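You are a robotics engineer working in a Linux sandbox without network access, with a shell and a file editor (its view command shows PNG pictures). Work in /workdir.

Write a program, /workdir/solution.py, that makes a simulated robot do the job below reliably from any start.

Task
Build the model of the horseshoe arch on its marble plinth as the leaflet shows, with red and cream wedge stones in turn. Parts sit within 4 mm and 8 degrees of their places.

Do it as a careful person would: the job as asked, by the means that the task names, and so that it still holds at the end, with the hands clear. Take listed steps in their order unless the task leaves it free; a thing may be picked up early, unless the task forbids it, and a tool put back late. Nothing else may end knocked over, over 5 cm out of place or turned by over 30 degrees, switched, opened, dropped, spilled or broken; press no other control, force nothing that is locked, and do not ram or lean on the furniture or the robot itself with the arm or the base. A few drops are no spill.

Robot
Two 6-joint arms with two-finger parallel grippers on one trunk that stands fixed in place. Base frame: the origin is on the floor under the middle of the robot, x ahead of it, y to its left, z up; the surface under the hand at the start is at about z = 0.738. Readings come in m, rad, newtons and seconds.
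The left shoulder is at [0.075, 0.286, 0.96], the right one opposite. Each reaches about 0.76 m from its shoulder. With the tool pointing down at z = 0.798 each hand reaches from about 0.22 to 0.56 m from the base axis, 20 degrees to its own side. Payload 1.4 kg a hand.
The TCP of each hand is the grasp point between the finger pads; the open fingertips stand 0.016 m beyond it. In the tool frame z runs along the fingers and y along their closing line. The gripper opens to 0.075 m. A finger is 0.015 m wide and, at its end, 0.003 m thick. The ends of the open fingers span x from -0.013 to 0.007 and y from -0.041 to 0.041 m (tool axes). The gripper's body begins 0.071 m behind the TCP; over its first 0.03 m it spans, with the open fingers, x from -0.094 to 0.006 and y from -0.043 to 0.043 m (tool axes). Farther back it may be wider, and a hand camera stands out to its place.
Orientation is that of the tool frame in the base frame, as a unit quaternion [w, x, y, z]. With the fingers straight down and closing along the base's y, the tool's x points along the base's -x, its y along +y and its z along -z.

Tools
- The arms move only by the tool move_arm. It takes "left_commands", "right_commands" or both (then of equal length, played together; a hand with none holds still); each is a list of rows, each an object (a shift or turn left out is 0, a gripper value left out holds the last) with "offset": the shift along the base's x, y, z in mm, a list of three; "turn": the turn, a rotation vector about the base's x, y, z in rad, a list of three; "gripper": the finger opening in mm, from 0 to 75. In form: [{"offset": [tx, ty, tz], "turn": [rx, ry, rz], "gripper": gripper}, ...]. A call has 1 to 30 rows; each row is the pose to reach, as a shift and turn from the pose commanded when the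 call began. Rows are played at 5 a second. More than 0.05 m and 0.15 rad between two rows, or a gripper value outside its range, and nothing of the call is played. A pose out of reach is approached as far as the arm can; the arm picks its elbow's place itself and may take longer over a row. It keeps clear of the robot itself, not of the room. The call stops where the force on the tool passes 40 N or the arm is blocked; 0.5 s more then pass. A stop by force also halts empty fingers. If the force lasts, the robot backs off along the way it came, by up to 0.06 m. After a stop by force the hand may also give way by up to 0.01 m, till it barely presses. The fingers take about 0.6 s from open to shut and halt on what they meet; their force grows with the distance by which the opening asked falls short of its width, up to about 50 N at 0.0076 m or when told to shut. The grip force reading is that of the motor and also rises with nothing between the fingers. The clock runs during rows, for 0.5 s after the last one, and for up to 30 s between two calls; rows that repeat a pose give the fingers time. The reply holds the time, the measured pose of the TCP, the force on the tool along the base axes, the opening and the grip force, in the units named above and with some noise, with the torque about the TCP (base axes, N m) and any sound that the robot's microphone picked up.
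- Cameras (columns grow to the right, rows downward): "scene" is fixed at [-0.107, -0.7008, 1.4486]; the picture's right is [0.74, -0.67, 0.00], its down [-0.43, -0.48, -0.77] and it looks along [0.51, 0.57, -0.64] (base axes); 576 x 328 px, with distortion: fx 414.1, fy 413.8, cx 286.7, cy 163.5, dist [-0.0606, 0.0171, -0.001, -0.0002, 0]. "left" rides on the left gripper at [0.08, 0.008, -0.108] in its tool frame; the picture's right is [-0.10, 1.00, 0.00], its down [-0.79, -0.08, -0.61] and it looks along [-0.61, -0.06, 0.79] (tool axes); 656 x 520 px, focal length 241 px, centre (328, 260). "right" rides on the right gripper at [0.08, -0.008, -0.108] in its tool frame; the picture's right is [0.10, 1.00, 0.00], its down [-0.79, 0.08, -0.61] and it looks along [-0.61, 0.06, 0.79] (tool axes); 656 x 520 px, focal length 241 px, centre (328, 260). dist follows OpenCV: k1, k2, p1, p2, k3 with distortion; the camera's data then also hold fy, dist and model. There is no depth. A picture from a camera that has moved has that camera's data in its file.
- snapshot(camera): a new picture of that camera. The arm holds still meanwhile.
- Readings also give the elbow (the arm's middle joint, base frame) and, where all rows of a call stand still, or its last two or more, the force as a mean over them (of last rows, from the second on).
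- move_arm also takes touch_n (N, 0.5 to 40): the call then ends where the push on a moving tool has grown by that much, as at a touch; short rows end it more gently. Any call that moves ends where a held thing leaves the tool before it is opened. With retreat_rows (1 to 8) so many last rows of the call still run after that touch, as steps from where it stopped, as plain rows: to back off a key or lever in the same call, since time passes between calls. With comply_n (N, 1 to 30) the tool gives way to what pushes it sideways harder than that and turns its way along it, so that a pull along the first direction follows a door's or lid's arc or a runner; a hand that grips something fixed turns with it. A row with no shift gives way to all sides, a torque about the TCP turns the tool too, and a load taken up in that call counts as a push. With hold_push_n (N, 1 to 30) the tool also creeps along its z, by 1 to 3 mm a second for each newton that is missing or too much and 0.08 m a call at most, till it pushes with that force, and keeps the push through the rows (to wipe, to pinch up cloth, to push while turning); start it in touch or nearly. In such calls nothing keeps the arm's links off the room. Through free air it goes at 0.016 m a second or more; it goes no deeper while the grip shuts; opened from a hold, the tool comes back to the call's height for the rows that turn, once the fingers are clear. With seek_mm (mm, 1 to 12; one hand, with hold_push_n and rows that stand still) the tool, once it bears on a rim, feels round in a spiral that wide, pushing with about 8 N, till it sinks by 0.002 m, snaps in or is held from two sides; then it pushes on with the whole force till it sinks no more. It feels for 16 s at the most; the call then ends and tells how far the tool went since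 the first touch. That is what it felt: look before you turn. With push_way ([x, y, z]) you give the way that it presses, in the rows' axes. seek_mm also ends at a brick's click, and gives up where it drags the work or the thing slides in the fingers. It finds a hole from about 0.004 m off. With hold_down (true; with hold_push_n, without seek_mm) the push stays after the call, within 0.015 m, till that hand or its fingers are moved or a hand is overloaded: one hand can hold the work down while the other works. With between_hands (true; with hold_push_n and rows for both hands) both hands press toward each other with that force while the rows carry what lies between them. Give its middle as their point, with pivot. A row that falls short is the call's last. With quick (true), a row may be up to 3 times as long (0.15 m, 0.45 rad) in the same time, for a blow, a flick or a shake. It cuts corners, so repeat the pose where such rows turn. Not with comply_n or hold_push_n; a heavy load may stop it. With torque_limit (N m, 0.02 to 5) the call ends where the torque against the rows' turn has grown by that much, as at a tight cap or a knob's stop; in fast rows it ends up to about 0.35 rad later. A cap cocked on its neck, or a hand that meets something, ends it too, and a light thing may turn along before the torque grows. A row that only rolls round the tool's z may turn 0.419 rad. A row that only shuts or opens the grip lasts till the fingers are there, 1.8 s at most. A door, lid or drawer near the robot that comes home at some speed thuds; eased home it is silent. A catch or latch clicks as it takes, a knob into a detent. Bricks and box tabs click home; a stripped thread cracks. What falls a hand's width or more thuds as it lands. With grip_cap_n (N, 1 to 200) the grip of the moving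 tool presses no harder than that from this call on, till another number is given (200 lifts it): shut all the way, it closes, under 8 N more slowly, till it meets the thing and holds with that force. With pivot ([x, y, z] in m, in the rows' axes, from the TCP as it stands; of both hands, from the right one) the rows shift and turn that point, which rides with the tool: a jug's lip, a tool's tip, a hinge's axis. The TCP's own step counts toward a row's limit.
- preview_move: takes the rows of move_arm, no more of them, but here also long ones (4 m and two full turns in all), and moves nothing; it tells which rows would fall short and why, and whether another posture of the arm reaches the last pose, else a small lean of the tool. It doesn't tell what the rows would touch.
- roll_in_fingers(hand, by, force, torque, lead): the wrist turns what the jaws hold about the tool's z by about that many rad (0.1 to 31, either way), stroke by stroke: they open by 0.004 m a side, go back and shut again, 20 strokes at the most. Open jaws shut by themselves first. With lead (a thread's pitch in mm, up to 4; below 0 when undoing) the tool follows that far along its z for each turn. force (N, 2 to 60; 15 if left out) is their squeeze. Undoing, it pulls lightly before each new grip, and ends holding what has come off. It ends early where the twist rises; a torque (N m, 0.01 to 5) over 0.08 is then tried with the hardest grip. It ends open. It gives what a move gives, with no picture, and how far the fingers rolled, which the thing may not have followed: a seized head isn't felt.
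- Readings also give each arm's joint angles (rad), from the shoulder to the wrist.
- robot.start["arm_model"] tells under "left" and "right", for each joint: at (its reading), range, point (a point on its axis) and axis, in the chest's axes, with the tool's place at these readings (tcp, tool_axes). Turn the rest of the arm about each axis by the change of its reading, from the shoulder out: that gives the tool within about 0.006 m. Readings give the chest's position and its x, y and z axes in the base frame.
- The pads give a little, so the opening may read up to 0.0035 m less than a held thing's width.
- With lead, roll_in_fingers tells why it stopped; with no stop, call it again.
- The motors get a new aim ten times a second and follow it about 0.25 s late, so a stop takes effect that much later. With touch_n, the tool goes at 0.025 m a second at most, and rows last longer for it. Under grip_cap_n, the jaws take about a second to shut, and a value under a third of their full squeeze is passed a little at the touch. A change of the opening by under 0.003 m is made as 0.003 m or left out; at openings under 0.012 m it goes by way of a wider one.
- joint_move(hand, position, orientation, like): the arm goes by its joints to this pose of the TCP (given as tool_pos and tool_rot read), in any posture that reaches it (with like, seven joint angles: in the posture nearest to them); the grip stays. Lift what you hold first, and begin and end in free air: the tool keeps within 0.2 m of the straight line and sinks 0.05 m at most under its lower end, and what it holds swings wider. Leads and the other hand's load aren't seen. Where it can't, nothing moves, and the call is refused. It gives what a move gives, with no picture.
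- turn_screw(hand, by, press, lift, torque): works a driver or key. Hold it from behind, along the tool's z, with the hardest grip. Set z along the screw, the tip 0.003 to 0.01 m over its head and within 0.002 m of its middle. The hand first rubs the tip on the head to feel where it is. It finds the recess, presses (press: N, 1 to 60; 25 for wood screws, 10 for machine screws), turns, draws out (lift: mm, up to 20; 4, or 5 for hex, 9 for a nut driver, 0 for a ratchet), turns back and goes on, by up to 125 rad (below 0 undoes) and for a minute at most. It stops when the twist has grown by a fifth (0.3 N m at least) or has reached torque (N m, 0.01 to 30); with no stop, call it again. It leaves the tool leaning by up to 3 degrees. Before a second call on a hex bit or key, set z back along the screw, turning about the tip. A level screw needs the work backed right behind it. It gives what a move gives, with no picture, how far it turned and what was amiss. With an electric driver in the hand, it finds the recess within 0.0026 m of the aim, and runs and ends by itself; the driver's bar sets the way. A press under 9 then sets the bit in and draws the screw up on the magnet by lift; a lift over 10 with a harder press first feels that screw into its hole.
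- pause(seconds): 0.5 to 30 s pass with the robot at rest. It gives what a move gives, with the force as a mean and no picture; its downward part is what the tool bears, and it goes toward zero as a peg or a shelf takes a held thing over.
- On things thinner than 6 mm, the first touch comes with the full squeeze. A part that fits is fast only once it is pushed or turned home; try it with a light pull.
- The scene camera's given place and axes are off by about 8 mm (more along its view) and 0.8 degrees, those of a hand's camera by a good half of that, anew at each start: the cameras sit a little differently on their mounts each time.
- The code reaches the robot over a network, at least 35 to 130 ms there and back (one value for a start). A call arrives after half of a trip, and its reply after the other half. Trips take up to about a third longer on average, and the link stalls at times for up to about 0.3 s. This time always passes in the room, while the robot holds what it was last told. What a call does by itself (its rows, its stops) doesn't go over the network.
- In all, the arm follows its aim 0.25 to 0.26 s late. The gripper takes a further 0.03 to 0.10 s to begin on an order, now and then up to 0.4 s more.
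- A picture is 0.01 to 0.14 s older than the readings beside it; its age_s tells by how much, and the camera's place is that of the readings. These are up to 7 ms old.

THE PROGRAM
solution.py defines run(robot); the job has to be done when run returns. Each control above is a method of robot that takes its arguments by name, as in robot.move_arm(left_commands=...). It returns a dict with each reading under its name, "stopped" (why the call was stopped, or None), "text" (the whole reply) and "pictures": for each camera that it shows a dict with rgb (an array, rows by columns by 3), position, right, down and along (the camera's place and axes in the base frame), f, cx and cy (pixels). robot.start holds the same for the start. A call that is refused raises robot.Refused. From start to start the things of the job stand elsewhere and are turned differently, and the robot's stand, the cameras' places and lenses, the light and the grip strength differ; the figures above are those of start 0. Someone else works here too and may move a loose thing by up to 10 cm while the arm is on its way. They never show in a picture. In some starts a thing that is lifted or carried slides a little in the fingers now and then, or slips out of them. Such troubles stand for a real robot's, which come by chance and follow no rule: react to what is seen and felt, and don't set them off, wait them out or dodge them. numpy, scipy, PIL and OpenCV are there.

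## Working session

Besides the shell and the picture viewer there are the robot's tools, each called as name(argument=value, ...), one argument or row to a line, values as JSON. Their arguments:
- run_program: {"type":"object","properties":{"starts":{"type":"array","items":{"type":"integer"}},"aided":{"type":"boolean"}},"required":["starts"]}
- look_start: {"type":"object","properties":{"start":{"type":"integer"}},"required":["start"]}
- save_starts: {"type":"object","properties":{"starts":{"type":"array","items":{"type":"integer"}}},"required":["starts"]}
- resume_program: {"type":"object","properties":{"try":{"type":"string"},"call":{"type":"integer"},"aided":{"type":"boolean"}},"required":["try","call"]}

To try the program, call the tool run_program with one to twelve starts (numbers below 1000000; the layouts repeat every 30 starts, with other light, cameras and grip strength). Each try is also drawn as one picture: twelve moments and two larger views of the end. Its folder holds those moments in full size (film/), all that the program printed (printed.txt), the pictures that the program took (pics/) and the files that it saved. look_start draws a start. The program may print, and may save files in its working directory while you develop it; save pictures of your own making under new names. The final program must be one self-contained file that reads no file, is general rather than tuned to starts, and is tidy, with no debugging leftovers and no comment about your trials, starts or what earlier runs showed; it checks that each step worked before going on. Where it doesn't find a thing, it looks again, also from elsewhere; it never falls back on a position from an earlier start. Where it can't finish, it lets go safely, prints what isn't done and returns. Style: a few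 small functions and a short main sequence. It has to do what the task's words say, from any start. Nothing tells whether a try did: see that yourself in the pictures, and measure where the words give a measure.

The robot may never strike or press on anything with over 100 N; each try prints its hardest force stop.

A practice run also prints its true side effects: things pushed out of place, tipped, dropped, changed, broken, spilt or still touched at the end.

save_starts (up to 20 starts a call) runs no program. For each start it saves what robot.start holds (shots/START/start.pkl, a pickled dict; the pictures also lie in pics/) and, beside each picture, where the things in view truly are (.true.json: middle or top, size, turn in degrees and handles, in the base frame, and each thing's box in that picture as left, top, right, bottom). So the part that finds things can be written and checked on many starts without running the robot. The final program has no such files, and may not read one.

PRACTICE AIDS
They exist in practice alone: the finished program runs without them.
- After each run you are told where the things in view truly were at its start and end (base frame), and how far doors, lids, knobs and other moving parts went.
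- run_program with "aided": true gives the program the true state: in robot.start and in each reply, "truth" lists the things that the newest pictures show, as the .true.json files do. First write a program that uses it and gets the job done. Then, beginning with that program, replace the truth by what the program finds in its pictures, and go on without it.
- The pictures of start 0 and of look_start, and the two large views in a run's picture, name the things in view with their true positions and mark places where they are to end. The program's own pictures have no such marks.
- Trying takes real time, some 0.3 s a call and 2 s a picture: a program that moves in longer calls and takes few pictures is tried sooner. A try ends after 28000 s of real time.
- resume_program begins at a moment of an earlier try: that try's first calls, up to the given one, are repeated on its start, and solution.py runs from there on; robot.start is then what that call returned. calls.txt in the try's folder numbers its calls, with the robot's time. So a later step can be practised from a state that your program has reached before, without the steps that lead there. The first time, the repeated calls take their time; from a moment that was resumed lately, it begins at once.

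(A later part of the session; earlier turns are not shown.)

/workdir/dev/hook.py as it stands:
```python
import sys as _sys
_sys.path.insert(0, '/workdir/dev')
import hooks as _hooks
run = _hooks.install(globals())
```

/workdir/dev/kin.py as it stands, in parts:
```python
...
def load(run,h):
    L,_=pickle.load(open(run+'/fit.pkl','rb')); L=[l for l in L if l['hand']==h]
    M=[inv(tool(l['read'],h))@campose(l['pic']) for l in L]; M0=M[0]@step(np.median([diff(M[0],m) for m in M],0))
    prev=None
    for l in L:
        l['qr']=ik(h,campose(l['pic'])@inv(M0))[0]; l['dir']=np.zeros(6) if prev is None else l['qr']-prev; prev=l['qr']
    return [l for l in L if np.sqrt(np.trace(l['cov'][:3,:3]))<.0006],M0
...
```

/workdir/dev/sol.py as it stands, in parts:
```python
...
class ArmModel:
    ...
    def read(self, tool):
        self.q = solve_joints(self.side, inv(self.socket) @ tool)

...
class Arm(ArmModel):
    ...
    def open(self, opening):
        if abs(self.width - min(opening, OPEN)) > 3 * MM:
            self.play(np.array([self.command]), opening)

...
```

```bash
cd /workdir/dev; cat src/10_geometry.py src/20_parts.py; cat t30.py
```

```text
"""Builds the model of the horseshoe arch on its plinth.

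The hand cameras match edge models of the parts to the pictures.  One Kalman filter holds
the poses of all things together with the errors of the arms.  Each part is then carried to
its seat, if need be by way of a free spot on the table, and every step is checked by sight.
Lengths are in metres, except in the tables of shapes, which are in millimetres.
"""
from contextlib import suppress
from copy import copy
from itertools import product

import cv2
import numpy as np
from numpy.linalg import inv, norm
from scipy.spatial import ConvexHull, cKDTree
from scipy.spatial.transform import Rotation

MM = 0.001
TABLE = 0.738  # The world frame is tied to the table top; the arms' height above it is estimated.
X, Y, Z = np.eye(3)
RANDOM = np.random.default_rng(0)


class Setback(Exception):
    """A step did not work; the scene has to be looked at and planned anew."""


# ---------------------------------------------------------------- geometry

def pose(place=(0, 0, 0), turn=(0, 0, 0)):
    """4x4 transforms from positions and rotation vectors, which may be stacked."""
    place, turn = np.broadcast_arrays(np.asarray(place, float), np.asarray(turn, float))
    T = np.zeros(place.shape[:-1] + (4, 4))
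    matrices = Rotation.from_rotvec(turn.reshape(-1, 3).copy()).as_matrix()
    T[..., :3, :3], T[..., :3, 3], T[..., 3, 3] = matrices.reshape(place.shape + (3,)), place, 1
    return T


def spins(axis, count, span=2 * np.pi):
    return pose(turn=np.outer(np.arange(count) * span / count, axis))


def apply(T, points):
    return np.asarray(points) @ np.swapaxes(T[..., :3, :3], -1, -2) + (
        T[:3, 3] if T.ndim == 2 else T[..., None, :3, 3])


def moved(T, shift, turn=(0, 0, 0)):
    """T shifted, and turned about its own origin, along the axes of its parent."""
    result = pose(turn=turn) @ T + pose(shift) - np.eye(4)
    result[..., :3, 3] = T[..., :3, 3] + shift
    return result


def step_to(A, B):
    """The shift and turn that take pose A to pose B."""
    turn = Rotation.from_matrix(B[..., :3, :3] @ np.swapaxes(A[..., :3, :3], -1, -2))
    return B[..., :3, 3] - A[..., :3, 3], turn.as_rotvec()


def unit(v):
    return v / np.maximum(norm(v, axis=-1, keepdims=True), 1e-12)


def turn_onto(a, b):
    """The shortest turn that takes direction a to direction b."""
    axis = np.cross(a, b)
    return unit(axis if norm(axis) > 1e-9 else Y) * np.arctan2(norm(axis), np.dot(a, b))


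def grid(*axes):
    return np.stack(np.meshgrid(*axes, indexing="ij"), -1).reshape(-1, len(axes)).astype(float)


def span(reach, step):
    return np.arange(-round(reach / step), round(reach / step) + 1) * step


# ---------------------------------------------------------------- shapes

def lathe(profile, x=0, sides=36):
    """The rings of a round body with the given (radius, height) profile."""
    a = np.arange(sides) * 2 * np.pi / sides
    return np.array([np.c_[x + r * np.cos(a), r * np.sin(a), 0 * a + z] for r, z in profile]) * MM


def prism(profile, front, back):
    """The two rings of a prism with the given (x, z) profile."""
    x, z = np.array(profile, float).T
    return np.array([np.c_[x, 0 * x + y, z] for y in (front, back)]) * MM


def box(x, y, z):
    return prism([(x[0], z[0]), (x[1], z[0]), (x[1], z[1]), (x[0], z[1])], *y)


def body_edges(rings):
    """Each edge of a body as its two ends and the normals of the faces that meet there."""
    ahead, axis = np.roll(rings, -1, 1), unit(rings[-1].mean(0) - rings[0].mean(0))
    sense = np.sign(np.cross(rings[0], ahead[0]).sum(0) @ axis)
    walls = sense * unit(np.cross(ahead[:-1] - rings[:-1], rings[1:] - rings[:-1]))
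    cap = np.broadcast_to(axis, walls[:1].shape)
    faces = np.concatenate([-cap, walls, cap])
    around = np.stack([rings, ahead, faces[:-1], faces[1:]], 2)
    along = np.stack([rings[:-1], rings[1:], walls, np.roll(walls, 1, 1)], 2)
    return np.concatenate([around, along]).reshape(-1, 4, 3)


def line_on(points, normal):
    """The edges of a line that is drawn on a face."""
    normals = np.broadcast_to(normal, points[1:].shape)
    return np.stack([points[:-1], points[1:], normals, normals], 1)


def skin(corners, spacing):
    """Points spread over the convex hull of the corners."""
    triangles = corners[ConvexHull(corners).simplices]
    areas = norm(np.cross(*np.swapaxes(triangles[:, 1:] - triangles[:, :1], 0, 1)), axis=1)
    picks = RANDOM.choice(len(areas), int(areas.sum() / spacing ** 2), p=areas / areas.sum())
    return np.einsum("ij,ijk->ik", RANDOM.dirichlet([1, 1, 1], len(picks)), triangles[picks])


class Shape:
    """Points on the edges of a thing, and the convex pieces that it fills."""

    def __init__(self, bodies, lines=(), pieces=None, spacing=3 * MM):
        edges = np.concatenate([body_edges(body) for body in bodies] + list(lines))
        counts = np.ceil(norm(edges[:, 1] - edges[:, 0], axis=1) / spacing).astype(int)
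        share = np.concatenate([(np.arange(n) + 0.5) / n for n in counts])[:, None]
        edges = np.repeat(edges, counts, 0)
        self.points = edges[:, 0] * (1 - share) + edges[:, 1] * share
        self.tangents, self.normals = unit(edges[:, 1] - edges[:, 0]), edges[:, 2:]
        fold = (edges[:, 2] * edges[:, 3]).sum(1)
        self.sharp = (fold < 0.9) | (fold > 0.99999)
        self.pieces = [piece.reshape(-1, 3) for piece in pieces or bodies]
        self.planes = [np.unique(ConvexHull(p).equations.round(6), axis=0) for p in self.pieces]
        self.corners = np.concatenate(self.pieces)
        self.skin = np.concatenate([self.points] + [skin(p, spacing) for p in self.pieces])
        self.middle = (self.points.min(0) + self.points.max(0)) / 2
        self.radius = norm(self.corners - self.middle, axis=1).max()

    def hides(self, eye, points, margin):
        """Which of the points this shape, grown by the margin, hides from the eye."""
        rays = points - eye
        nearest = np.clip(rays @ (self.middle - eye) / (rays * rays).sum(1), 0, 1)
        close = norm(eye + rays * nearest[:, None] - self.middle, axis=1) < self.radius + margin
        hidden = np.zeros(len(points), bool)
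        for planes in self.planes if close.any() else ():
            slope = rays[close] @ planes[:, :3].T + 1e-12
            cut = (margin - planes[:, :3] @ eye - planes[:, 3]) / slope
            enters = np.where(slope < 0, cut, 0).max(1).clip(min=0)
            hidden[close] |= enters < np.where(slope > 0, cut, 1).min(1).clip(max=1)
        return hidden

    def edges_seen(self, eye):
        """Indices of the edge points that show from the eye."""
        facing = np.einsum("ijk,ik->ij", self.normals, unit(eye - self.points))
        seen = np.flatnonzero((facing.prod(1) < 0) | self.sharp & (facing.min(1) > 0.12))
        return seen[~self.hides(eye, self.points[seen], -0.4 * MM)]


# ---------------------------------------------------------------- the kit

ROD_X, ROD_TOP, PLINTH_TOP = 72, 160, 22
ARCH_CENTRE, STONE_RADIUS = 27.5, 74.1  # above the tympanum's foot; of a wedge's middle
PINCH = np.array([-0.5, 0, 11]) * MM  # the point of the tool frame that is put on a part's grip
POINTING_DOWN = pose(turn=np.pi * Y)


class Kind:
    """A kind of thing: its shape and colour, how it can lie and how it can be held.

    weight: in newtons
    likes:  turns that leave it looking the same
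    downs:  its directions that can point down on the table, the usual one first
    steady: in how many of these it can be set down
    grips:  (point between the pads, closing direction, width, cost); those that cost
            2 or more only serve to bring it to a better place on the table
    """

    def __init__(self, name, shape, colour="pale", likes=spins(Z, 1), downs=(-Z,), steady=1, grips=(), weight=0):
        self.name, self.shape, self.colour, self.likes, self.weight = name, shape, colour, likes, weight
        self.round, self.steady = len(likes) > 2, steady
        self.clearness = {"teal": 0.75, "black": 0.9}.get(colour, 1)  # dark things show fewer edges
        self.rests = [self.resting(unit(np.array(down, float))) for down in downs]
        grasps = [(pose(np.multiply(point, MM), turn_onto(Y, closing)) @ lean @ POINTING_DOWN
                   @ flip @ pose(-PINCH), width * MM, cost)
                  for point, closing, width, cost in grips
                  for lean, flip in product(spins(Y, 60), spins(Z, 1 if len(likes) > 1 else 2))]
        self.grasps, self.widths, self.costs = (np.array([g[i] for g in grasps]) for i in range(3))
        self.margins = np.ones(len(grasps))

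    def offset(self, A, B):
        """The distance and the angle between two poses of it, as far as they can be told apart."""
        angle = (norm(turn_onto(A[:3, 2], B[:3, 2])) if self.round
                 else norm(step_to(A @ self.likes, B)[1], axis=1).min())
        return norm(apply(A, self.shape.middle) - apply(B, self.shape.middle)), angle

    def near(self, A, B, distance, angle):
        return np.all(np.less(self.offset(A, B), (distance, angle)))

    def held_by(self, grasp, width):
        """This kind with one more grasp: the one by which a hand holds it now, which needs less margin."""
        closing = np.abs(self.grasps[self.costs < 2, :3, 1] @ grasp[:3, 1]).max()
        kind = copy(self)
        kind.grasps, kind.widths = np.r_[self.grasps, [grasp]], np.r_[self.widths, width]
        kind.costs = np.r_[self.costs, 1.5 if self.round or closing > 0.985 else 3]
        kind.margins = np.r_[self.margins, 0.5]
        return kind

    def lies_flat(self, T):
        return any(((T @ self.likes)[:, 2, :3] @ rest[2, :3]).max() > 0.9999 for rest in self.rests)

    def resting(self, down):
        """The pose in which it lies on the table over the origin with that direction down."""
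        T = pose(turn=turn_onto(down, -Z))
        x, y, _ = apply(T, self.shape.middle)
        return moved(T, [-x, -y, TABLE - apply(T, self.shape.corners)[:, 2].min()])


def bore(height):
    rims = lathe([(3.3, 0), (3.3, height)], sides=16)
    return [line_on(np.r_[rim, rim[:1]], normal) for rim, normal in zip(rims, (-Z, Z))]


def turned_part(name, profile, width, heights, downs, steady, weight):
    grips = [((0, 0, z), Y, width, 0.1 * i) for i, z in enumerate(heights)]
    grips += [((share * width, 0, z), Y, width, cost)
              for share, z, cost in ((-0.13, heights[-1], 1), (0.26, 4, 3))]
    shape = Shape([lathe(profile)], bore(profile[-1][1]))
    return Kind(name, shape, likes=spins(Z, 24), downs=downs, steady=steady, grips=grips, weight=weight)


def springer():
    side = np.array([(23, 0), (23, 36), (-16.4, 36), (-16.9, 29), (-18.3, 22), (-20.7, 15),
                     (-24, 8), (-32, 8), (-32, 0)])
    pieces = [prism(side[i], -15, 15) for i in ([0, 1, 2, 4], [0, 4, 6], [0, 6, 7, 8])]
    grips = [((1, 0, 20), Y, 30, 0), ((2, 0, 28), Y, 30, 0.3), ((3, 0, 31), X, 40.5, 1.5),
             ((-12, 0, 28), Y, 30, 2), ((18, 0, 28), Y, 30, 2)]
    return Kind("springer block", Shape([prism(side, -15, 15)], bore(36), pieces),
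                downs=(-Z, X, Z, Y, -Y, (-28, 0, 15.6)), steady=5, grips=grips, weight=1.05)


def tympanum():
    def disc(radius):
        low = np.arcsin(ARCH_CENTRE / radius)
        a = np.linspace(-low, np.pi + low, 40)
        return np.c_[radius * np.cos(a), ARCH_CENTRE + radius * np.sin(a)]

    bodies = [prism(disc(61.4), -18.45, -15.9), prism(disc(55), -15.9, 15.9),
              prism(disc(61.4), 15.9, 18.45)]
    borders = [line_on(ring, face) for ring, face in zip(prism(disc(56.7), -18.45, 18.45), (-Y, Y))]
    grips = [((0, 0, 58), Y, 36.9, 0), ((0, 0, 70), Y, 36.9, 0.4), ((-20, 0, 68), Y, 36.9, 2)]
    return Kind("tympanum panel", Shape(bodies, borders), "teal", spins(Z, 2), (-Z, Y), grips=grips, weight=1.87)


def wedge(name, colour):
    side = [(-9.4, -19.45), (9.4, -19.45), (16.3, 19.45), (-16.3, 19.45)]
    grips = [((0, 0, 4), Y, 30, 0), ((0, 0, 9), Y, 30, 0.2), ((0, 0, 13), Y, 30, 0.8), ((0, 0, 13), X, 32, 3)]
    for s in (1, -1):
        grips += [((5 * s, 0, 11), Y, 30, 0.5), ((3.5 * s, 0, 14), Y, 30, 0.9), ((8 * s, 0, 14), Y, 30, 1),
                  ((3 * s, 6, 0), Z, 38.9, 2), ((3 * s, 6, 0), -Z, 38.9, 2)]
    return Kind(name, Shape([prism(side, -15, 15)]), colour, spins(Z, 2),
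                ((38.9, 0, -6.9), -Z, Y, Z), steady=4, grips=grips, weight=0.68)


FOOT = turned_part("column foot", [(19.6, 0), (19.6, 7.6), (14.5, 16)], 38.5, (7.5, 8.7, 9.8), (-Z, Z, X), 3, 0.46)
SHAFT = turned_part("column shaft", [(11.8, 0), (11.8, 70)], 24, (53, 60), (-Z, X), 2, 0.8)
CAPITAL = turned_part("column capital", [(13.8, 0), (20.75, 12.7), (20.75, 24)], 41, (15, 18),
                      (-Z, Z, X, (12.7, 0, -6.95)), 3, 0.65)
SPRINGER, TYMPANUM = springer(), tympanum()
RED, CREAM = wedge("red wedge stone", "red"), wedge("cream wedge stone", "pale")
STONES = (RED, CREAM)
STOCK = {TYMPANUM: 1, FOOT: 2, SHAFT: 2, CAPITAL: 2, SPRINGER: 2, RED: 5, CREAM: 4}
PLINTH = Kind("marble plinth", colour="black", likes=spins(Z, 2), shape=Shape(
    [box((-129.7, 129.7), (-49.3, 49.3), (0, 21))]  # the bevel makes it look lower than it is
    + [lathe([(3, 21), (3, ROD_TOP - 4), (1, ROD_TOP)], x, 16) for x in (ROD_X, -ROD_X)]))
ROD = Kind("rod", PLINTH.shape, likes=spins(Z, 24),
           grips=[((0, 0, z), Y, 16, z / 40) for z in (35, 45, 55, 65, 75, 88)])
OUTER_FACE = Kind("outer face of a stone", RED.shape, likes=spins(Z, 2), grips=[((0, 0, 26), Y, 0, 0)])
BESIDE = Kind("floor beside a part", RED.shape, likes=spins(Z, 24), grips=[((0, 0, 11), Y, 0, 0)])
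BROW = Kind("far top edge of a part", RED.shape, likes=spins(Z, 48),  # a hand on its side reaches farthest
            grips=[((0, 0, 9), (0, np.cos(roll), np.sin(roll)), 0, 0) for roll in (0.95, -0.95, 1.1, -1.1)])
LEAFLET = Kind("leaflet", Shape(
    [], [line_on(np.array([(-97, -210.4, 5), (-97, 210.4, 5), (53.7, 210.4, 265.6),
                           (53.7, -210.4, 265.6), (-97, -210.4, 5)]) * MM, (-0.75 ** 0.5, 0, 0.5))],
    [prism([(-97, 0), (-97, 5), (53.7, 265.6), (97, 0)], -210.4, 210.4)], spacing=8 * MM))


class Seat:
    """A part's place in the plinth's frame, and the ways to bring it there.

    ways:   the part's shifts from the seat on arrival, while aiming and at release, and a cost
    doubts: how far it may shift and turn along its own axes once it is let go, and if it is knocked
    slack:  how far short of the release it may stop and still end up in its place
    low:    whether it is a stone's seat that can be reached by a level push
    """

    def __init__(self, kind, place, turn, ways, doubts, slack, low=False):
        self.kind, self.local = kind, pose(np.multiply(place, MM), turn)
        self.ways = [(np.array(shifts) * MM, cost) for shifts, cost in ways]
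        self.doubts, self.slack, self.low = np.array(doubts), slack * MM, low

    def rests_on(self, other):
        (x, _, z), (other_x, _, other_z) = self.local[:3, 3], other.local[:3, 3]
        return z > other_z and x * other_x >= 0


def rod_seat(kind, side, z):
    above = (ROD_TOP + 5 - z) * Z
    gaps = (2, 20, 35, 48, 60) if kind is FOOT else (1,)  # the rod may bar the palm
    ways = [([above + 12 * Z, above, gap * Z], 0.03 * gap) for gap in gaps]
    doubts = np.multiply([(0.2, 0.2, 0.3, 3, 3, 20), (0.3, 0.3, 2, 5, 5, 200), (0.3, 0.3, 8, 5, 5, 700)],
                         (1, 1, 1, 1, 1, not kind.round))
    return Seat(kind, (side * ROD_X, 0, z), (side < 0) * np.pi * Z, ways, doubts, 4 if kind.round else 2.5)


def stone_seat(kind, lean, centre):
    out = np.array([np.sin(lean), 0, np.cos(lean)])
    up = np.sign(lean) * np.cross(out, Y)
    steep, level = abs(lean) < 0.5, abs(lean) > 1.2
    gap, slack = (3, 2) if steep else (-1, 2.3) if level else (0.3, 1.3)  # a steep stone slides home by itself
    last = [11 * out + 3 * up, gap * out + 0.8 * up]
    ways = [([14 * out + rise * Z, *last], cost) for rise, cost in ((30 if steep else 16, 0), (8, 1))]
    doubts = [(0.7, 0.5, 1.5, 25, 8, 5), (2, 1, 6, 150, 20, 10), (2, 7, 8, 350, 20, 20)]
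    return Seat(kind, centre * Z + STONE_RADIUS * out, lean * Y, ways, doubts, slack, abs(lean) > 0.9)


def building_steps():
    """The seats in the leaflet's order; those of one step may be filled in any order."""
    steps, z = [], PLINTH_TOP
    for kind, height in ((FOOT, 16), (SHAFT, 70), (CAPITAL, 24), (SPRINGER, 8)):
        steps.append([rod_seat(kind, side, z) for side in (1, -1)])
        z += height
    doubts = [(0.6, 0.6, 0.4, 4, 4, 12), (1.5, 2.5, 1.5, 12, 12, 35)]
    steps.append([Seat(TYMPANUM, z * Z, 0 * Z, [([44 * Z, 33 * Z, 0 * Z], 0)], doubts, 2.5)])
    for i, kind in enumerate((RED, CREAM, RED, CREAM, RED)):
        steps.append([stone_seat(kind, np.radians(lean), z + ARCH_CENTRE)
                      for lean in sorted({80 - 20 * i, 20 * i - 80}, reverse=True)])
    return steps


# ---------------------------------------------------------------- the robot's build

SIDES = {"left": 1, "right": -1}
LOWEST = np.array([-2.583, -1.535, 0.35, -1.535, 0.035, -2.059])
HIGHEST = np.array([3.019, 2.059, 3.054, 1.535, 3.106, 2.059])
SHOULDER, UPPER_ARM, FOREARM, CROOK, WRIST = 0.02, 0.264, 0.25224, 0.24018, 0.074
TCP = np.array([0.044, 0, 0.1663])
WEIGHTS = [(1, (0, 0, 0.13), -13.7 * Z), (2, (-0.05, 0, 0.12), -9.3 * Z), (3, (-0.03, 0, 0.06), -4.4 * Z),
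           (4, (0, 0, 0.035), -3.9 * Z), (5, (0, 0, 0.08), -5.9 * Z)]  # link, where its weight acts, and N
GIVE = np.array([0, 0.55, 0.55, 6, 6, 0]) * 1e-3  # rad per N m that the motors do not see
STIFFNESS = np.array([80, 80, 80, 10, 10, 10])  # N m per rad that a motor trails its command
OPEN = 75 * MM
FINGER_SIDE = np.array([(5.5, 16, 3.5), (-6, 16, 3.5), (-18, 3, 4), (-35, -15, 6), (-51, -28, 8),
                        (-95, -51, 10), (-95, -70, 20), (5.5, -70, 26), (5.5, -46, 25)])  # x, z, thick
FINGERS = {s: Shape([prism(FINGER_SIDE[:, :2], 0, s * FINGER_SIDE[:, 2])], spacing=0.02)
           for s in (1, -1)}
PALM = Shape([box((-94, 12), (-65, 65), (-200, -66))], spacing=0.02)
FINGER_OUTLINE = np.array([(4, 59.8, -42.1), (4, 46.1, -9.4), (5, 40.6, 16.5), (5, 37.8, 15.6),
                           (-6, 37.9, 16.5), (-18, 38, 3.7), (-48, 40.4, -26.5)]) * MM
OPEN_HAND = Kind("open hand", Shape(
    [], [line_on(FINGER_OUTLINE * (1, s, 1), X) for s in (1, -1)], PALM.pieces[:1], 2 * MM))


def link_poses(side, q):
    """The poses of the six links and of the tool, seen from the arm's base."""
    places = [(0, 0, 0), SHOULDER * X, UPPER_ARM * Z, (-0.06, 0, 0.245), WRIST * Z, (0, 0, 0), TCP]
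    angles = (q - np.pi / 2 * np.eye(6)[4]) @ np.eye(6, 7)
    links = pose(places, joint_axes(side) * angles[..., None])
    for i in range(1, 7):
        links[..., i, :, :] = links[..., i - 1, :, :] @ links[..., i, :, :]
    return links


def joint_axes(side):
    return np.array([-side * Z, Y, Y, Y, -side * X, -side * Z, 0 * Z])


def solve_joints(side, T):
    """Joint angles for tool poses seen from the arm's base; out of reach the elbow is all but straight."""
    x, z = T[..., :3, 0], T[..., :3, 2]
    wrist = T[..., :3, 3] - T[..., :3, :3] @ TCP
    heading = np.arctan2(wrist[..., 1], wrist[..., 0])
    c, s = np.cos(heading), np.sin(heading)
    pitch = np.arctan2(z[..., 0] * c + z[..., 1] * s, z[..., 2]) % (2 * np.pi)
    swing = np.arcsin(np.clip(z[..., 1] * c - z[..., 0] * s, -1, 1))
    out = np.hypot(wrist[..., 0], wrist[..., 1]) - SHOULDER - WRIST * np.sin(pitch)
    up = wrist[..., 2] - WRIST * np.cos(pitch)
    cosine = (out ** 2 + up ** 2 - UPPER_ARM ** 2 - FOREARM ** 2) / (2 * UPPER_ARM * FOREARM)
    elbow = np.arccos(np.clip(cosine, -1, np.cos(0.06)))
    lift = np.arctan2(out, up) - np.arctan2(FOREARM * np.sin(elbow), UPPER_ARM + FOREARM * np.cos(elbow))
    unrolled = np.stack([np.cos(pitch) * c, np.cos(pitch) * s, -np.sin(pitch)], -1)
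    roll = np.arctan2((np.cross(unrolled, x) * z).sum(-1), (unrolled * x).sum(-1))
    return np.stack([-side * heading, lift, elbow + CROOK, pitch - lift - elbow - CROOK,
                     np.pi / 2 + side * swing, -side * roll], -1)


def stretch(q):
    """From 0 to 1, how near the arm is to being straight, where its readings err in other ways."""
    return np.clip((0.8 - q[..., 2]) / 0.35, 0, 1)


def joint_torques(side, q, forces):
    links = link_poses(side, q)
    axes = np.einsum("ijk,ik->ij", links[:6, :3, :3], joint_axes(side)[:6])
    return sum((np.cross(apply(links[i], centre) - links[:6, :3, 3], force) * axes).sum(1) * (np.arange(6) <= i)
               for i, centre, force in forces)


def sag(side, q):
    """How far the arm's weight bends each joint beyond its reading."""
    torque = joint_torques(side, q, WEIGHTS)
    return torque * GIVE + 0.002 * np.tanh(torque / 0.05)


from st import *
for run in sys.argv[1:]:
  b=state(run); w=b.world
  for part in w.loose():
    r=min(norm(a.socket[:2,3]-part.middle()[:2]) for a in b.arms)
    if r>0.68:
        t=time.time(); st,sh=plan_shove(w,b.arms,part)
        print(run,part.kind.name,(part.middle()*1e3).round(),'r %.3f'%r,'inside %.3f'%w.inside(part.middle()[None])[0],'leaf %.3f'%Room(surface([w.leaflet])).tree.query(part.middle())[0],st and (st.kind.name,st.costs.min(),sh*1e3),'%.0fs'%(time.time()-t))
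```

```bash
cd /workdir/dev; cat st.py; cat oor.py; grep -rl raise_panel /workdir/tmp /workdir/dev --include=*.py | head
```

```text
"""load a checkpoint: from st import *; b=state(run,n)"""
from ctl import *
import sol,hooks,glob,json,time
G=vars(sol)
def state(run,n=None):
    if n is None: n=max(int(f.split('/')[-1][:-4]) for f in glob.glob(f'/workdir/runs/{run}/state/*.pkl'))
    b=hooks.load(G,f'/workdir/runs/{run}/state/{n}.pkl')
    for a in b.arms: a.__dict__.setdefault('failures',[])
    return b
def pictures(run):
    st,L=replies(run); out={}; w={h:st[h+'_width'] for h in SIDES}
    files=[f for f in sorted(glob.glob(f'/workdir/runs/{run}/pics/*.png'),key=lambda f:int(f.split('/')[-1].split('_')[0])) if not f.split('/')[-1].startswith('000')]
    files=files[-sum(l[1]=='snapshot' for l in L):]
    for n,name,kw,r in L:
        if name=='snapshot':
            h=kw['camera']; out[len(out)+1]=(h,r['pictures'][h],files[len(out)],w[h])
        else: w={h:r[h+'_width'] for h in SIDES}
    return out
def see(b,P,i,out=None):
    h,p,f,w=P[i]; p=dict(p,rgb=cv2.imread(f)[...,::-1]); arm=b.arms[h=='right']; arm.width=w
    v=b.world.observe(arm,p)
    if out: cv2.imwrite('/workdir/tmp/m.png',hooks.overlay(G,b.world,v,p['rgb']))
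    return v
def calls(run):
    """call number of each picture"""
    return {i+1:l[0] for i,l in enumerate(l for l in replies(run)[1] if l[1]=='snapshot')}
def checkpoints(run): return sorted(int(f.split('/')[-1][:-4]) for f in glob.glob(f'/workdir/runs/{run}/state/*.pkl'))
np.set_printoptions(precision=1,suppress=True,linewidth=200)
def show(st,ch):
    for i,c in enumerate(ch):
        for s in (st[i].again,st[i+1]):
            arm,g,w=s.hold(c); T=s.pose@g
            print('   ',arm.hand[0],(s.pose[:3,3]*1e3).round(),'down',-s.pose[2,:3],'gap %.1f'%(s.shifts[-1,2]*1e3),'tilt %.0f'%np.degrees(np.arccos(-T[2,2])),'w%.0f'%(w*1e3),'grip',apply(g,PINCH)*1e3,'cost %.1f'%s.costs.min(2).ravel()[c])
def loose(w):
    for p in w.loose(): print('  ',p.kind.name,(p.middle()*1e3).round(),'down',-p.pose()[2,:3],p.confirmed())
from ctl import *
import glob,re,collections
for d in sorted(glob.glob(f'/workdir/runs/{sys.argv[1]}_*')):
    run=d.split('/')[-1]; st,L=replies(run); out=collections.defaultdict(list)
    for n,name,kw,r in L:
        for l in r['text'].split('\n'):
            if 'out of reach' in l or 'short by' in l:
                h=l.split()[0]
                for why,a,b in re.findall(r"row \d+: ([^;]*); short by ([\d.]+) m and ([\d.]+) rad",l)[:1]:
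                    out[why].append(f"{n}{h[0]}:{float(a)*1e3:.0f}/{float(b):.2f}")
    for k,v in out.items(): print(run,k,len(v),*v[:12])
/workdir/tmp/src_v5/60_acting.py
/workdir/tmp/src_v6/60_acting.py
```

```bash
cd /workdir/dev; cat hooks.py; cat ed.py; cat build.py
```

```text
"""dev only: logging, overlays, checkpoints"""
import os,time,pickle,traceback,json,io,types,sys
import numpy as np, cv2
from numpy.linalg import norm,inv
np.set_printoptions(precision=1,suppress=True,linewidth=200)

def named(G):
    d={k:v for k,v in G.items() if isinstance(v,type) and v.__module__==G['__name__'] or isinstance(v,(G['Kind'],G['Shape']))}
    for k,v in list(d.items()):
        if isinstance(v,G['Kind']): d[k+'.shape']=v.shape
    return d
def dump(G,obj,path,robot):
    ids={id(v):k for k,v in named(G).items()}; ids[id(robot)]='robot'
    ids.update({id(s):f'seat{i}' for i,s in enumerate(obj.seats)})
    class P(pickle.Pickler):
        def persistent_id(self,o): return ids.get(id(o))
    with open(path,'wb') as f: P(f).dump(obj)
def load(G,path,robot=None):
    d=named(G); d['robot']=robot
    d.update({f'seat{i}':s for i,s in enumerate(s for st in G['building_steps']() for s in st)})
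    class U(pickle.Unpickler):
        def persistent_load(self,k): return d[k]
    b=U(open(path,'rb')).load()
    for f in b.world.things()+[x for a in b.arms for x in (a.base,a.camera,a.outline)]:
        if not hasattr(f,'hinge'): f.hinge=G['pose'](f.pivot); f.local=inv(f.hinge)@f.local
    for a in b.arms:
        for k,v in dict(world=b.world,borne=[],unsure=0,failures=[]).items(): a.__dict__.setdefault(k,v)
    for p in b.world.parts: p.__dict__.setdefault('picks',0)
    for a in b.arms: a.__dict__.setdefault('stopped_at',None)
    for k,v in dict(unchecked=False,home=None,drawn_far=False).items(): b.__dict__.setdefault(k,v)
    return b
def short(kind): return kind.name.replace('column ','').split()[0]
def overlay(G,world,view,rgb,scale=2):
    im=cv2.resize(np.ascontiguousarray(rgb[...,::-1]),None,fx=scale,fy=scale,interpolation=cv2.INTER_CUBIC)
    shapes=[(t,t.kind.shape,inv(t.pose())) for t in world.things()]
    hand=[(s,inv(T)) for s,T in view.arm.blinds()]
    for t in world.things():
        px=view.outline(t.kind.shape,t.pose(),hand+[(s,b) for o,s,b in shapes if o is not t],300)[0]
        c=(0,255,0) if (t.match or 0)>G['GOOD_MATCH'] else (0,255,255) if (t.match or 0)>G['FAIR_MATCH'] else (255,0,255)
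        for u,v in (px+.5)*scale-.5: cv2.circle(im,(int(round(u*4)),int(round(v*4))),2,c,-1,cv2.LINE_AA,2)
        if len(px): cv2.putText(im,f"{short(t.kind)[:3]}{int(100*(t.match or 0))}",tuple(int(x) for x in px[px[:,1].argmin()]*scale-(20,6)),0,.4,c)
    return im

class Proxy:
    def __init__(self,robot):
        self.r=robot; self.start=robot.start; self.Refused=robot.Refused; self.n=0; self.pics=0; self.t=robot.start['time']; self.last=None; self.truth={}; self.dropper=None
        self.rec=open('replies.pkl','wb'); pickle.dump(robot.start,self.rec)
    def __getattr__(self,name):
        def call(**kw):
            self.n+=1
            fake=name=='move_arm' and self.dropper and self.dropper(kw)
            r=getattr(self.r,name)(**kw)
            if fake: r=dict(r,stopped='practice: it left the tool')
            self.last=r; self.t=r.get('time',self.t)
            if r.get('pictures'): self.pics+=1
            if r.get('truth'): self.truth=r['truth']
            pickle.dump((self.n,name,kw,{k:({c:{a:b for a,b in p.items() if a!='rgb'} for c,p in v.items()} if k=='pictures' else v) for k,v in r.items()}),self.rec); self.rec.flush()
            return r
        return call

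def install(G):
    B=G['Builder']; real=G['run']; S=types.SimpleNamespace(robot=None,depth=0,t0=time.time(),b=None)
    cfg=json.load(open('/workdir/dev/cfg.json'))
    def log(*a):
        with open('log.txt','a') as f: print(f"{S.robot.n:4d} {S.robot.t:5.0f} {time.process_time():4.0f} "+' '*S.depth,*a,file=f)
    G['log']=log
    def show(a):
        if isinstance(a,G['Station']): return f"St({short(a.kind)} {(a.pose[:3,3]*1e3).round()}{' wide' if a.wide else ''})"
        if isinstance(a,G['Thing']): return f"{short(a.kind)}{(a.middle()[:2]*1e3).round()}"
        if isinstance(a,G['Seat']): return f"seat{S.b.seats.index(a)}"
        if isinstance(a,G['ArmModel']): return a.hand
        if isinstance(a,np.ndarray) and a.size>16 or isinstance(a,list) and len(a)>6: return '.'
        if isinstance(a,np.ndarray): return str(((a[:3,3] if a.ndim==2 else a)*1e3).round())
        if isinstance(a,(list,tuple)): return '['+' '.join(map(show,a))+']'
        if isinstance(a,(float,np.floating)): return f'{a:.4g}'
        if isinstance(a,(int,str,bool,np.integer,np.bool_,type(None))): return str(a)
        return '.'
    def trace(owner,name,extra=None):
        f=owner[name] if isinstance(owner,dict) else getattr(owner,name,None)
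        if f is None: return
        def g(*a,**k):
            log(name,*[show(x) for x in a if show(x)!='.'],extra(*a) if extra else ''); S.depth+=1
            try:
                r=f(*a,**k)
                if r is not None and show(r)!='.': log('->',show(r))
                return r
            except G['Setback'] as e:
                if not getattr(e,'logged',0): log('!! SETBACK',e); e.logged=1
                raise
            finally: S.depth-=1
        if isinstance(owner,dict): owner[name]=g
        else: setattr(owner,name,g)
    def grasp(b,st,ch,*_):
        arm,g,w=st.hold(ch); T=st.pose@g
        return f"{arm.hand} tilt {np.degrees(np.arccos(-T[2,2])):.0f} grip {G['apply'](g,G['PINCH'])*1e3} w{w*1e3:.0f} cost {st.costs.min(2).ravel()[ch]:.1f} q {np.degrees(arm.joints_for(T)).round()}"
    for n in cfg.get('trace',[]): trace(B,n,grasp if n in('pick','place') else None)
    for n in ('plan_transfer','plan_stand','blockers'): trace(G,n)
    for n in ('forget','find_plinth'): trace(G['World'],n)
    look=B.look
    def look2(self,arm,*a,**k):
        v=look(self,arm,*a,**k); w=self.world; sh,tu=G['step_to'](arm.goal,arm.pose())
        near=sorted([t for t in w.parts if t.match is not None],key=lambda t:norm(t.middle()-arm.pose()[:3,3]))[:2]
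        low=[t for t in w.things() if t.match is not None and t.match<G['FAIR_MATCH'] and t.share>.5]
        f=lambda t:f"{short(t.kind)[:3]} {t.match:.2f}/{t.share:.1f}"
        log(f"pic{S.robot.pics} {arm.hand[0]} off {sh*1e3} {(tu*1e3).round()} w{arm.width*1e3:.1f} n{len(w.parts)}",*[f(t) for t in ([w.plinth] if w.plinth and w.plinth.match else [])+near],'LOW' if low else '',*[show(t) for t in low],
            f"load {w.belief.mean[arm.load.slot]*1e3}" if arm.load else '')
        if cfg.get('overlay',1):
            os.makedirs('ov',exist_ok=True); cv2.imwrite(f'ov/{S.robot.pics:03d}.jpg',overlay(G,w,v,S.robot.last['pictures'][arm.hand]['rgb']),[1,88])
        return v
    B.look=look2
    insp=B.inspect
    def insp2(self,parts,*a):
        insp(self,parts,*a)
        log('  arch',*[f"s{self.seats.index(p.seat)}{((p.relative()-p.seat.local)[:3,3]*1e3)}{np.degrees(p.kind.offset(p.relative(),p.seat.local)[1]):.0f}m{100*(p.match or 0):.0f}".replace(' ',',').replace(',,',',').replace('[,','[') for p in parts])
    B.inspect=insp2
    adv=B.advance
    def adv2(self):
        S.b=self; os.makedirs('state',exist_ok=True); dump(G,self,f'state/{S.robot.n}.pkl',S.robot); log('== advance')
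        done=sum(p.seat is not None for p in self.world.parts)
        if done>=cfg.get('stop_after',99) or os.path.exists('/workdir/STOP') or os.path.exists('STOP') or S.robot.t>cfg.get('max_time',6000): raise KeyboardInterrupt
        return adv(self)
    B.advance=adv2
    init=B.__init__
    def init2(self,robot):
        if cfg.get('states') and robot.start['time']>0:
            def miss(s):
                f=open(f'/workdir/runs/{s[0]}/replies.pkl','rb'); pickle.load(f); q={}
                while True:
                    n,_,_,r=pickle.load(f); q.update(r)
                    if n==s[1]: return abs(q['time']-robot.start['time'])*.001+sum(norm(np.subtract(q[k],robot.start[k])) for k in ('left_tool_pos','right_tool_pos'))
            cfg['state']='/workdir/runs/%s/state/%d.pkl'%tuple(min(cfg['states'],key=miss))
        if cfg.get('state') and robot.start['time']>0:
            self.__dict__.update(load(G,cfg['state'],robot).__dict__); robot.n=int(os.path.basename(cfg['state'])[:-4])
            for a in self.arms: a.__dict__.setdefault('failures',[])
            self.__dict__.setdefault('pushes',0); self.__dict__.setdefault('next_stand',None)
            if cfg.get('more'): cfg['stop_after']=cfg['more']+sum(p.seat is not None for p in self.world.parts); cfg['max_time']=robot.start['time']+cfg.get('span',500)
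            if cfg.get('patch'): exec(cfg['patch'],G,{'self':self})
        else:
            init(self,robot)
            if cfg.get('patch'): exec(cfg['patch'],G,{'self':self})
        S.b=self
    B.__init__=init2
    def run(robot):
        S.robot=Proxy(robot); cv2.setNumThreads(1)
        if cfg.get('drop'):
            rng=np.random.default_rng(int(abs(robot.start['left_tool_pos'][0])*1e6)+cfg.get('seed',0)); D=dict(part=None,rows=None,done=set())
            def dropper(kw):
                arm=next((a for a in S.b.arms if a.load),None)
                if not arm: D['part']=None; return
                if arm.load is not D['part']:
                    k=short(arm.load.kind); D['part']=arm.load; D['rows']=int(rng.integers(3,35)) if rng.random()<cfg['drop'].get(k,0) and k not in D['done'] else None
                rows=kw.get(arm.hand+'_commands')
                if D['rows'] is None or not rows: return
                if len(rows)<=D['rows']: D['rows']-=len(rows); return
                i=D['rows']; D['rows']=None; rows=(rows+[rows[-1]]*2)[:i+2]
                kw[arm.hand+'_commands']=rows[:i]+[dict(r,gripper=arm.width*1e3+8) for r in rows[i:]]+[rows[-1]]*2
                if arm.load.kind not in G['STONES']: D['done'].add(short(arm.load.kind))
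                log('DEV DROP'); return True
            S.robot.dropper=dropper
        said=[]; G['print']=lambda *a:(said.append(' '.join(map(str,a))),log('PRINT',*a))
        try: real(S.robot)
        except KeyboardInterrupt: said.append('stopped by dev')
        except Exception: log(traceback.format_exc()); said.append(traceback.format_exc()[-500:])
        for i,s in enumerate(S.b.seats):
            p=S.b.part_in(s)
            if p: log('END seat',i,short(p.kind),(G['apply'](p.relative(),p.kind.shape.middle)-G['apply'](s.local,p.kind.shape.middle))*1e3,np.degrees(p.kind.offset(p.relative(),s.local)[1]).round(1))
        print(f"{len(said)-1} setbacks; calls {S.robot.n} pics {S.robot.pics} cpu {time.process_time():.0f} MB {__import__('resource').getrusage(0).ru_maxrss>>10} real {time.time()-S.t0:.0f};",said[-1] if said else '')
    return run
import glob
def F(n): return glob.glob(f'/workdir/dev/src/{n}_*.py')[0] if isinstance(n,int) else n
def sub(p,a,b):
    p=F(p); s=open(p).read(); assert s.count(a)==1,(p,a,s.count(a)); open(p,'w').write(s.replace(a,b))
def between(p,a,b,new):
    p=F(p); s=open(p).read(); assert s.count(a)==1,(a,s.count(a)); i=s.index(a); j=s.index(b,i+1) if b else len(s); open(p,'w').write(s[:i]+new+s[j:])
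"""joins dev/src into dev/sol.py; with an argument also writes solution.py (final: plain; else with the dev hook)"""
import glob,sys
s=''.join(open(f).read() for f in sorted(glob.glob('/workdir/dev/src/*.py'))).rstrip()+'\n'
open('/workdir/dev/sol.py','w').write(s)
if len(sys.argv)>1:
    open('/workdir/solution.py','w').write(s if sys.argv[1]=='final' else s+'\n\n'+open('/workdir/dev/hook.py').read())
```

```bash
cd /workdir; grep -n -A32 "def raise_panel" tmp/src_v6/60_acting.py; grep -n -B2 -A22 -i "def plan_rais\|RIM\b" tmp/src_v6/50_planning.py | head -80; grep -n -i "rim\b\|hook" tmp/src_v6/20_parts.py; grep -l raise_panel runs/*/log.txt
```

```text
416:    def raise_panel(self, panel):
417-        """Stands the panel up again after it has fallen onto its face."""
418-        arm, tools = plan_raising(self.world, self.arms, panel)
419-        if arm:
420-            self.travel(arm, moved(panel.pose() @ tools[0], HOVER * Z), 0.02)
421-            self.steer(arm, lambda: panel.pose() @ tools[0], 2 * MM)
422-            try:
423-                self.steer(arm, lambda: panel.pose() @ tools[1], 1 * MM)
424-                arm.shut()
425-                for tool in tools[2:]:
426-                    arm.glide(panel.pose() @ tool, 0.004)
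427-            finally:
428-                arm.open(0.02)
429-                arm.glide(arm.goal @ pose(-0.03 * Z))
430-            self.world.lose([panel], "had to be raised")
431-
432-    def free(self, part):
433-        """Does what it can for a part for which there is no way to its seat."""
434-        if self.make_room(part):
435-            return True
436-        if not part.seat and np.isinf(cost_to_take(self.arms, part, surface(self.world.standing(part)))):
437-            return (self.raise_panel if part.kind is TYMPANUM and part.pose()[2, 2] < 0.5 else self.shove)(part)
438-        return part.picks < 8 and self.set_aside(part)
439-
440-    def push_home(self, part):
441-        """Pushes a low stone that stands out back against the panel, with shut fingers."""
442-        part.pushes += 1
443-        home = self.world.plinth.pose() @ self.target_of(part.seat)
444-        out = home[:3, 2] * (1, 1, 0)
445-        others = Room(surface(self.world.standing(part)))
446-        station = Station(OUTER_FACE, home, self.arms, others, (0.025 * out, 0 * out)).check()
447-        if np.isinf(station.costs.min()):
448-            return False
296-
297-
298:def plan_raising(world, arms, panel):
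299-    """An arm, and tool poses in the frame of the lying panel, that tip it by its upper flange onto its foot."""
300-    room, hinge, best = Room(surface(world.standing(panel))), 18.45 * MM * Y, (np.inf, None, None)
301-    for arm, around, slope, roll in product(arms, span(1.2, 0.2), (0.25, 0.35, 0.45), spins(Z, 2)):
302:        rim = pose(ARCH_CENTRE * MM * Z, around * Y) @ pose(np.multiply((0, -17.2, 61.4), MM))
303-        tips = np.r_[0, 0, np.linspace(slope, np.pi / 2, 6)]
304:        tools = (pose(hinge, np.outer(tips, X)) @ pose(-hinge) @ rim @ pose(turn=np.outer((slope - tips).clip(0), X))
305-                 @ POINTING_DOWN @ roll @ pose(-PINCH - np.outer(np.arange(8) == 0, 0.03 * Z)))
306-        q = arm.joints_for(panel.pose() @ tools)
307-        cost = around ** 2 + 3 * slope + np.exp(-leeway(q).min() / 0.1)
308-        if cost < best[0] and leeway(q).min() > 0.05 and room.clearance(
309-                arm.links(q), finger_balls(0, 0.02), 3 * MM).min() >= 3 * MM:
310-            best = (cost, arm, tools)
311-    return best[1:]
312-
313-
314-def blockers(world, arms, part):
315-    """Loose parts that have to go before this one can be taken."""
316-    staying = [thing for thing in world.standing() if thing not in world.loose()]
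317-    going = []
318-    if np.isfinite(cost_to_take(arms, part, surface(staying))):
319-        for other in sorted(world.loose(), key=lambda other: -norm(other.middle() - part.middle()))[:-1]:
320-            far = norm(other.middle() - part.middle()) > 0.3
321-            free = far or np.isfinite(cost_to_take(arms, part, surface(staying + [other])))
322-            (staying if free else going).append(other)
323-    return going
324-
325-
326-def free_grasps(steps):
62:    return [line_on(np.r_[rim, rim[:1]], normal) for rim, normal in zip(rims, (-Z, Z))]
runs/024_start94/log.txt
runs/024_start99/log.txt
runs/032_start94/log.txt
```

```bash
cd /workdir; ls shots | wc -l; ls shots/5 shots/5/pics; python - <<'E'
import json,glob,numpy as np,pickle
f=glob.glob('shots/5/pics/*scene*.true.json')[0]; print(open(f).read()[:700])
E
```

```text
170
shots/5:
pics
start.pkl

shots/5/pics:
000_left.json
000_left.png
000_left.true.json
000_right.json
000_right.png
000_right.true.json
000_scene.json
000_scene.png
000_scene.true.json
{"time_s": 0.0, "things": [{"name": "marble plinth", "centre": [0.475, 0.083, 0.817], "size": [0.26, 0.1, 0.16], "yaw": -85.0, "tilt": 0, "foot_top_z": [0.737, 0.897], "box": [243, 143, 319, 236]}, {"name": "column foot", "centre": [0.576, 0.05, 0.745], "size": [0.039, 0.039, 0.016], "yaw": -113.0, "tilt": 0, "foot_top_z": [0.737, 0.753], "box": [308, 183, 321, 196]}, {"name": "column shaft", "centre": [0.574, 0.22, 0.772], "size": [0.024, 0.024, 0.07], "yaw": 67.0, "tilt": 0, "foot_top_z": [0.737, 0.807], "box": [282, 135, 290, 155]}, {"name": "column capital", "centre": [0.47, 0.344, 0.749], "size": [0.042, 0.042, 0.024], "yaw": 169.0, "tilt": 0, "foot_top_z": [0.737, 0.761], "box": [235, 
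```

```bash
cd /workdir; for r in 024_start94 024_start99 032_start94; do echo $r; grep -A3 raise_panel runs/$r/log.txt | cut -c1-150 | head -8; done; python - <<'E'
import json,glob,numpy as np,pickle,collections
rows=[]
for d in glob.glob('shots/*'):
    n=int(d.split('/')[1]); T={}
    for f in glob.glob(d+'/pics/*.true.json'):
        for t in json.load(open(f))['things']: T[tuple(t['centre'])]=t
    st=pickle.load(open(d+'/start.pkl','rb'))
    pl=[t for t in T.values() if 'plinth' in t['name']][0]
    for t in T.values():
        if any(k in t['name'] for k in('column','wedge','tymp','springer','stone')):
            c=np.array(t['centre']); r=min(np.hypot(c[0]-0.06,c[1]-s*0.3) for s in(1,-1))
            rows.append((round(r,3),n,n%30,t['name'],t['centre'],pl['centre'][0]))
rows.sort(reverse=True)
for r in rows[:40]: print(*r)
print(st['arm_model']['left'] if 0 else '')
E
```

```text
024_start94
 369   802  139   raise_panel tympanum[384.  80.] 
 371   809  141    !! SETBACK a pose was out of reach
 371   809  141  PRINT Setback: a pose was out of reach
 371   809  141  == advance
--
 371   809  141   raise_panel tympanum[384.  80.] 
 374   814  141    !! SETBACK a pose was out of reach
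 374   814  141  PRINT Setback: a pose was out of reach
024_start99
 310   703  162   raise_panel tympanum[487. 320.] 
 310   703  162  PRINT Not in place: tympanum panel, red wedge stone, red wedge stone, cream wedge stone, cream wedge stone, red wedge stone, red wedg
 310   703  162  END seat 0 foot [-0.3  0.2  0. ] 0.2
 310   703  162  END seat 1 foot [ 0.4 -0.1  0.1] 0.2
032_start94
 371   788    8   raise_panel tympanum[384.  80.] 
 373   793    8    !! SETBACK a pose was out of reach
 373   793    8  PRINT Setback: a pose was out of reach
 373   793    8  == advance
--
 373   793    9   raise_panel tympanum[384.  80.] 
 376   798    9    !! SETBACK a pose was out of reach
 376   798    9  PRINT Setback: a pose was out of reachTraceback (most recent call last):
  File "<stdin>", line 7, in <module>
FileNotFoundError: [Errno 2] No such file or directory: 'shots/1039/start.pkl'
```

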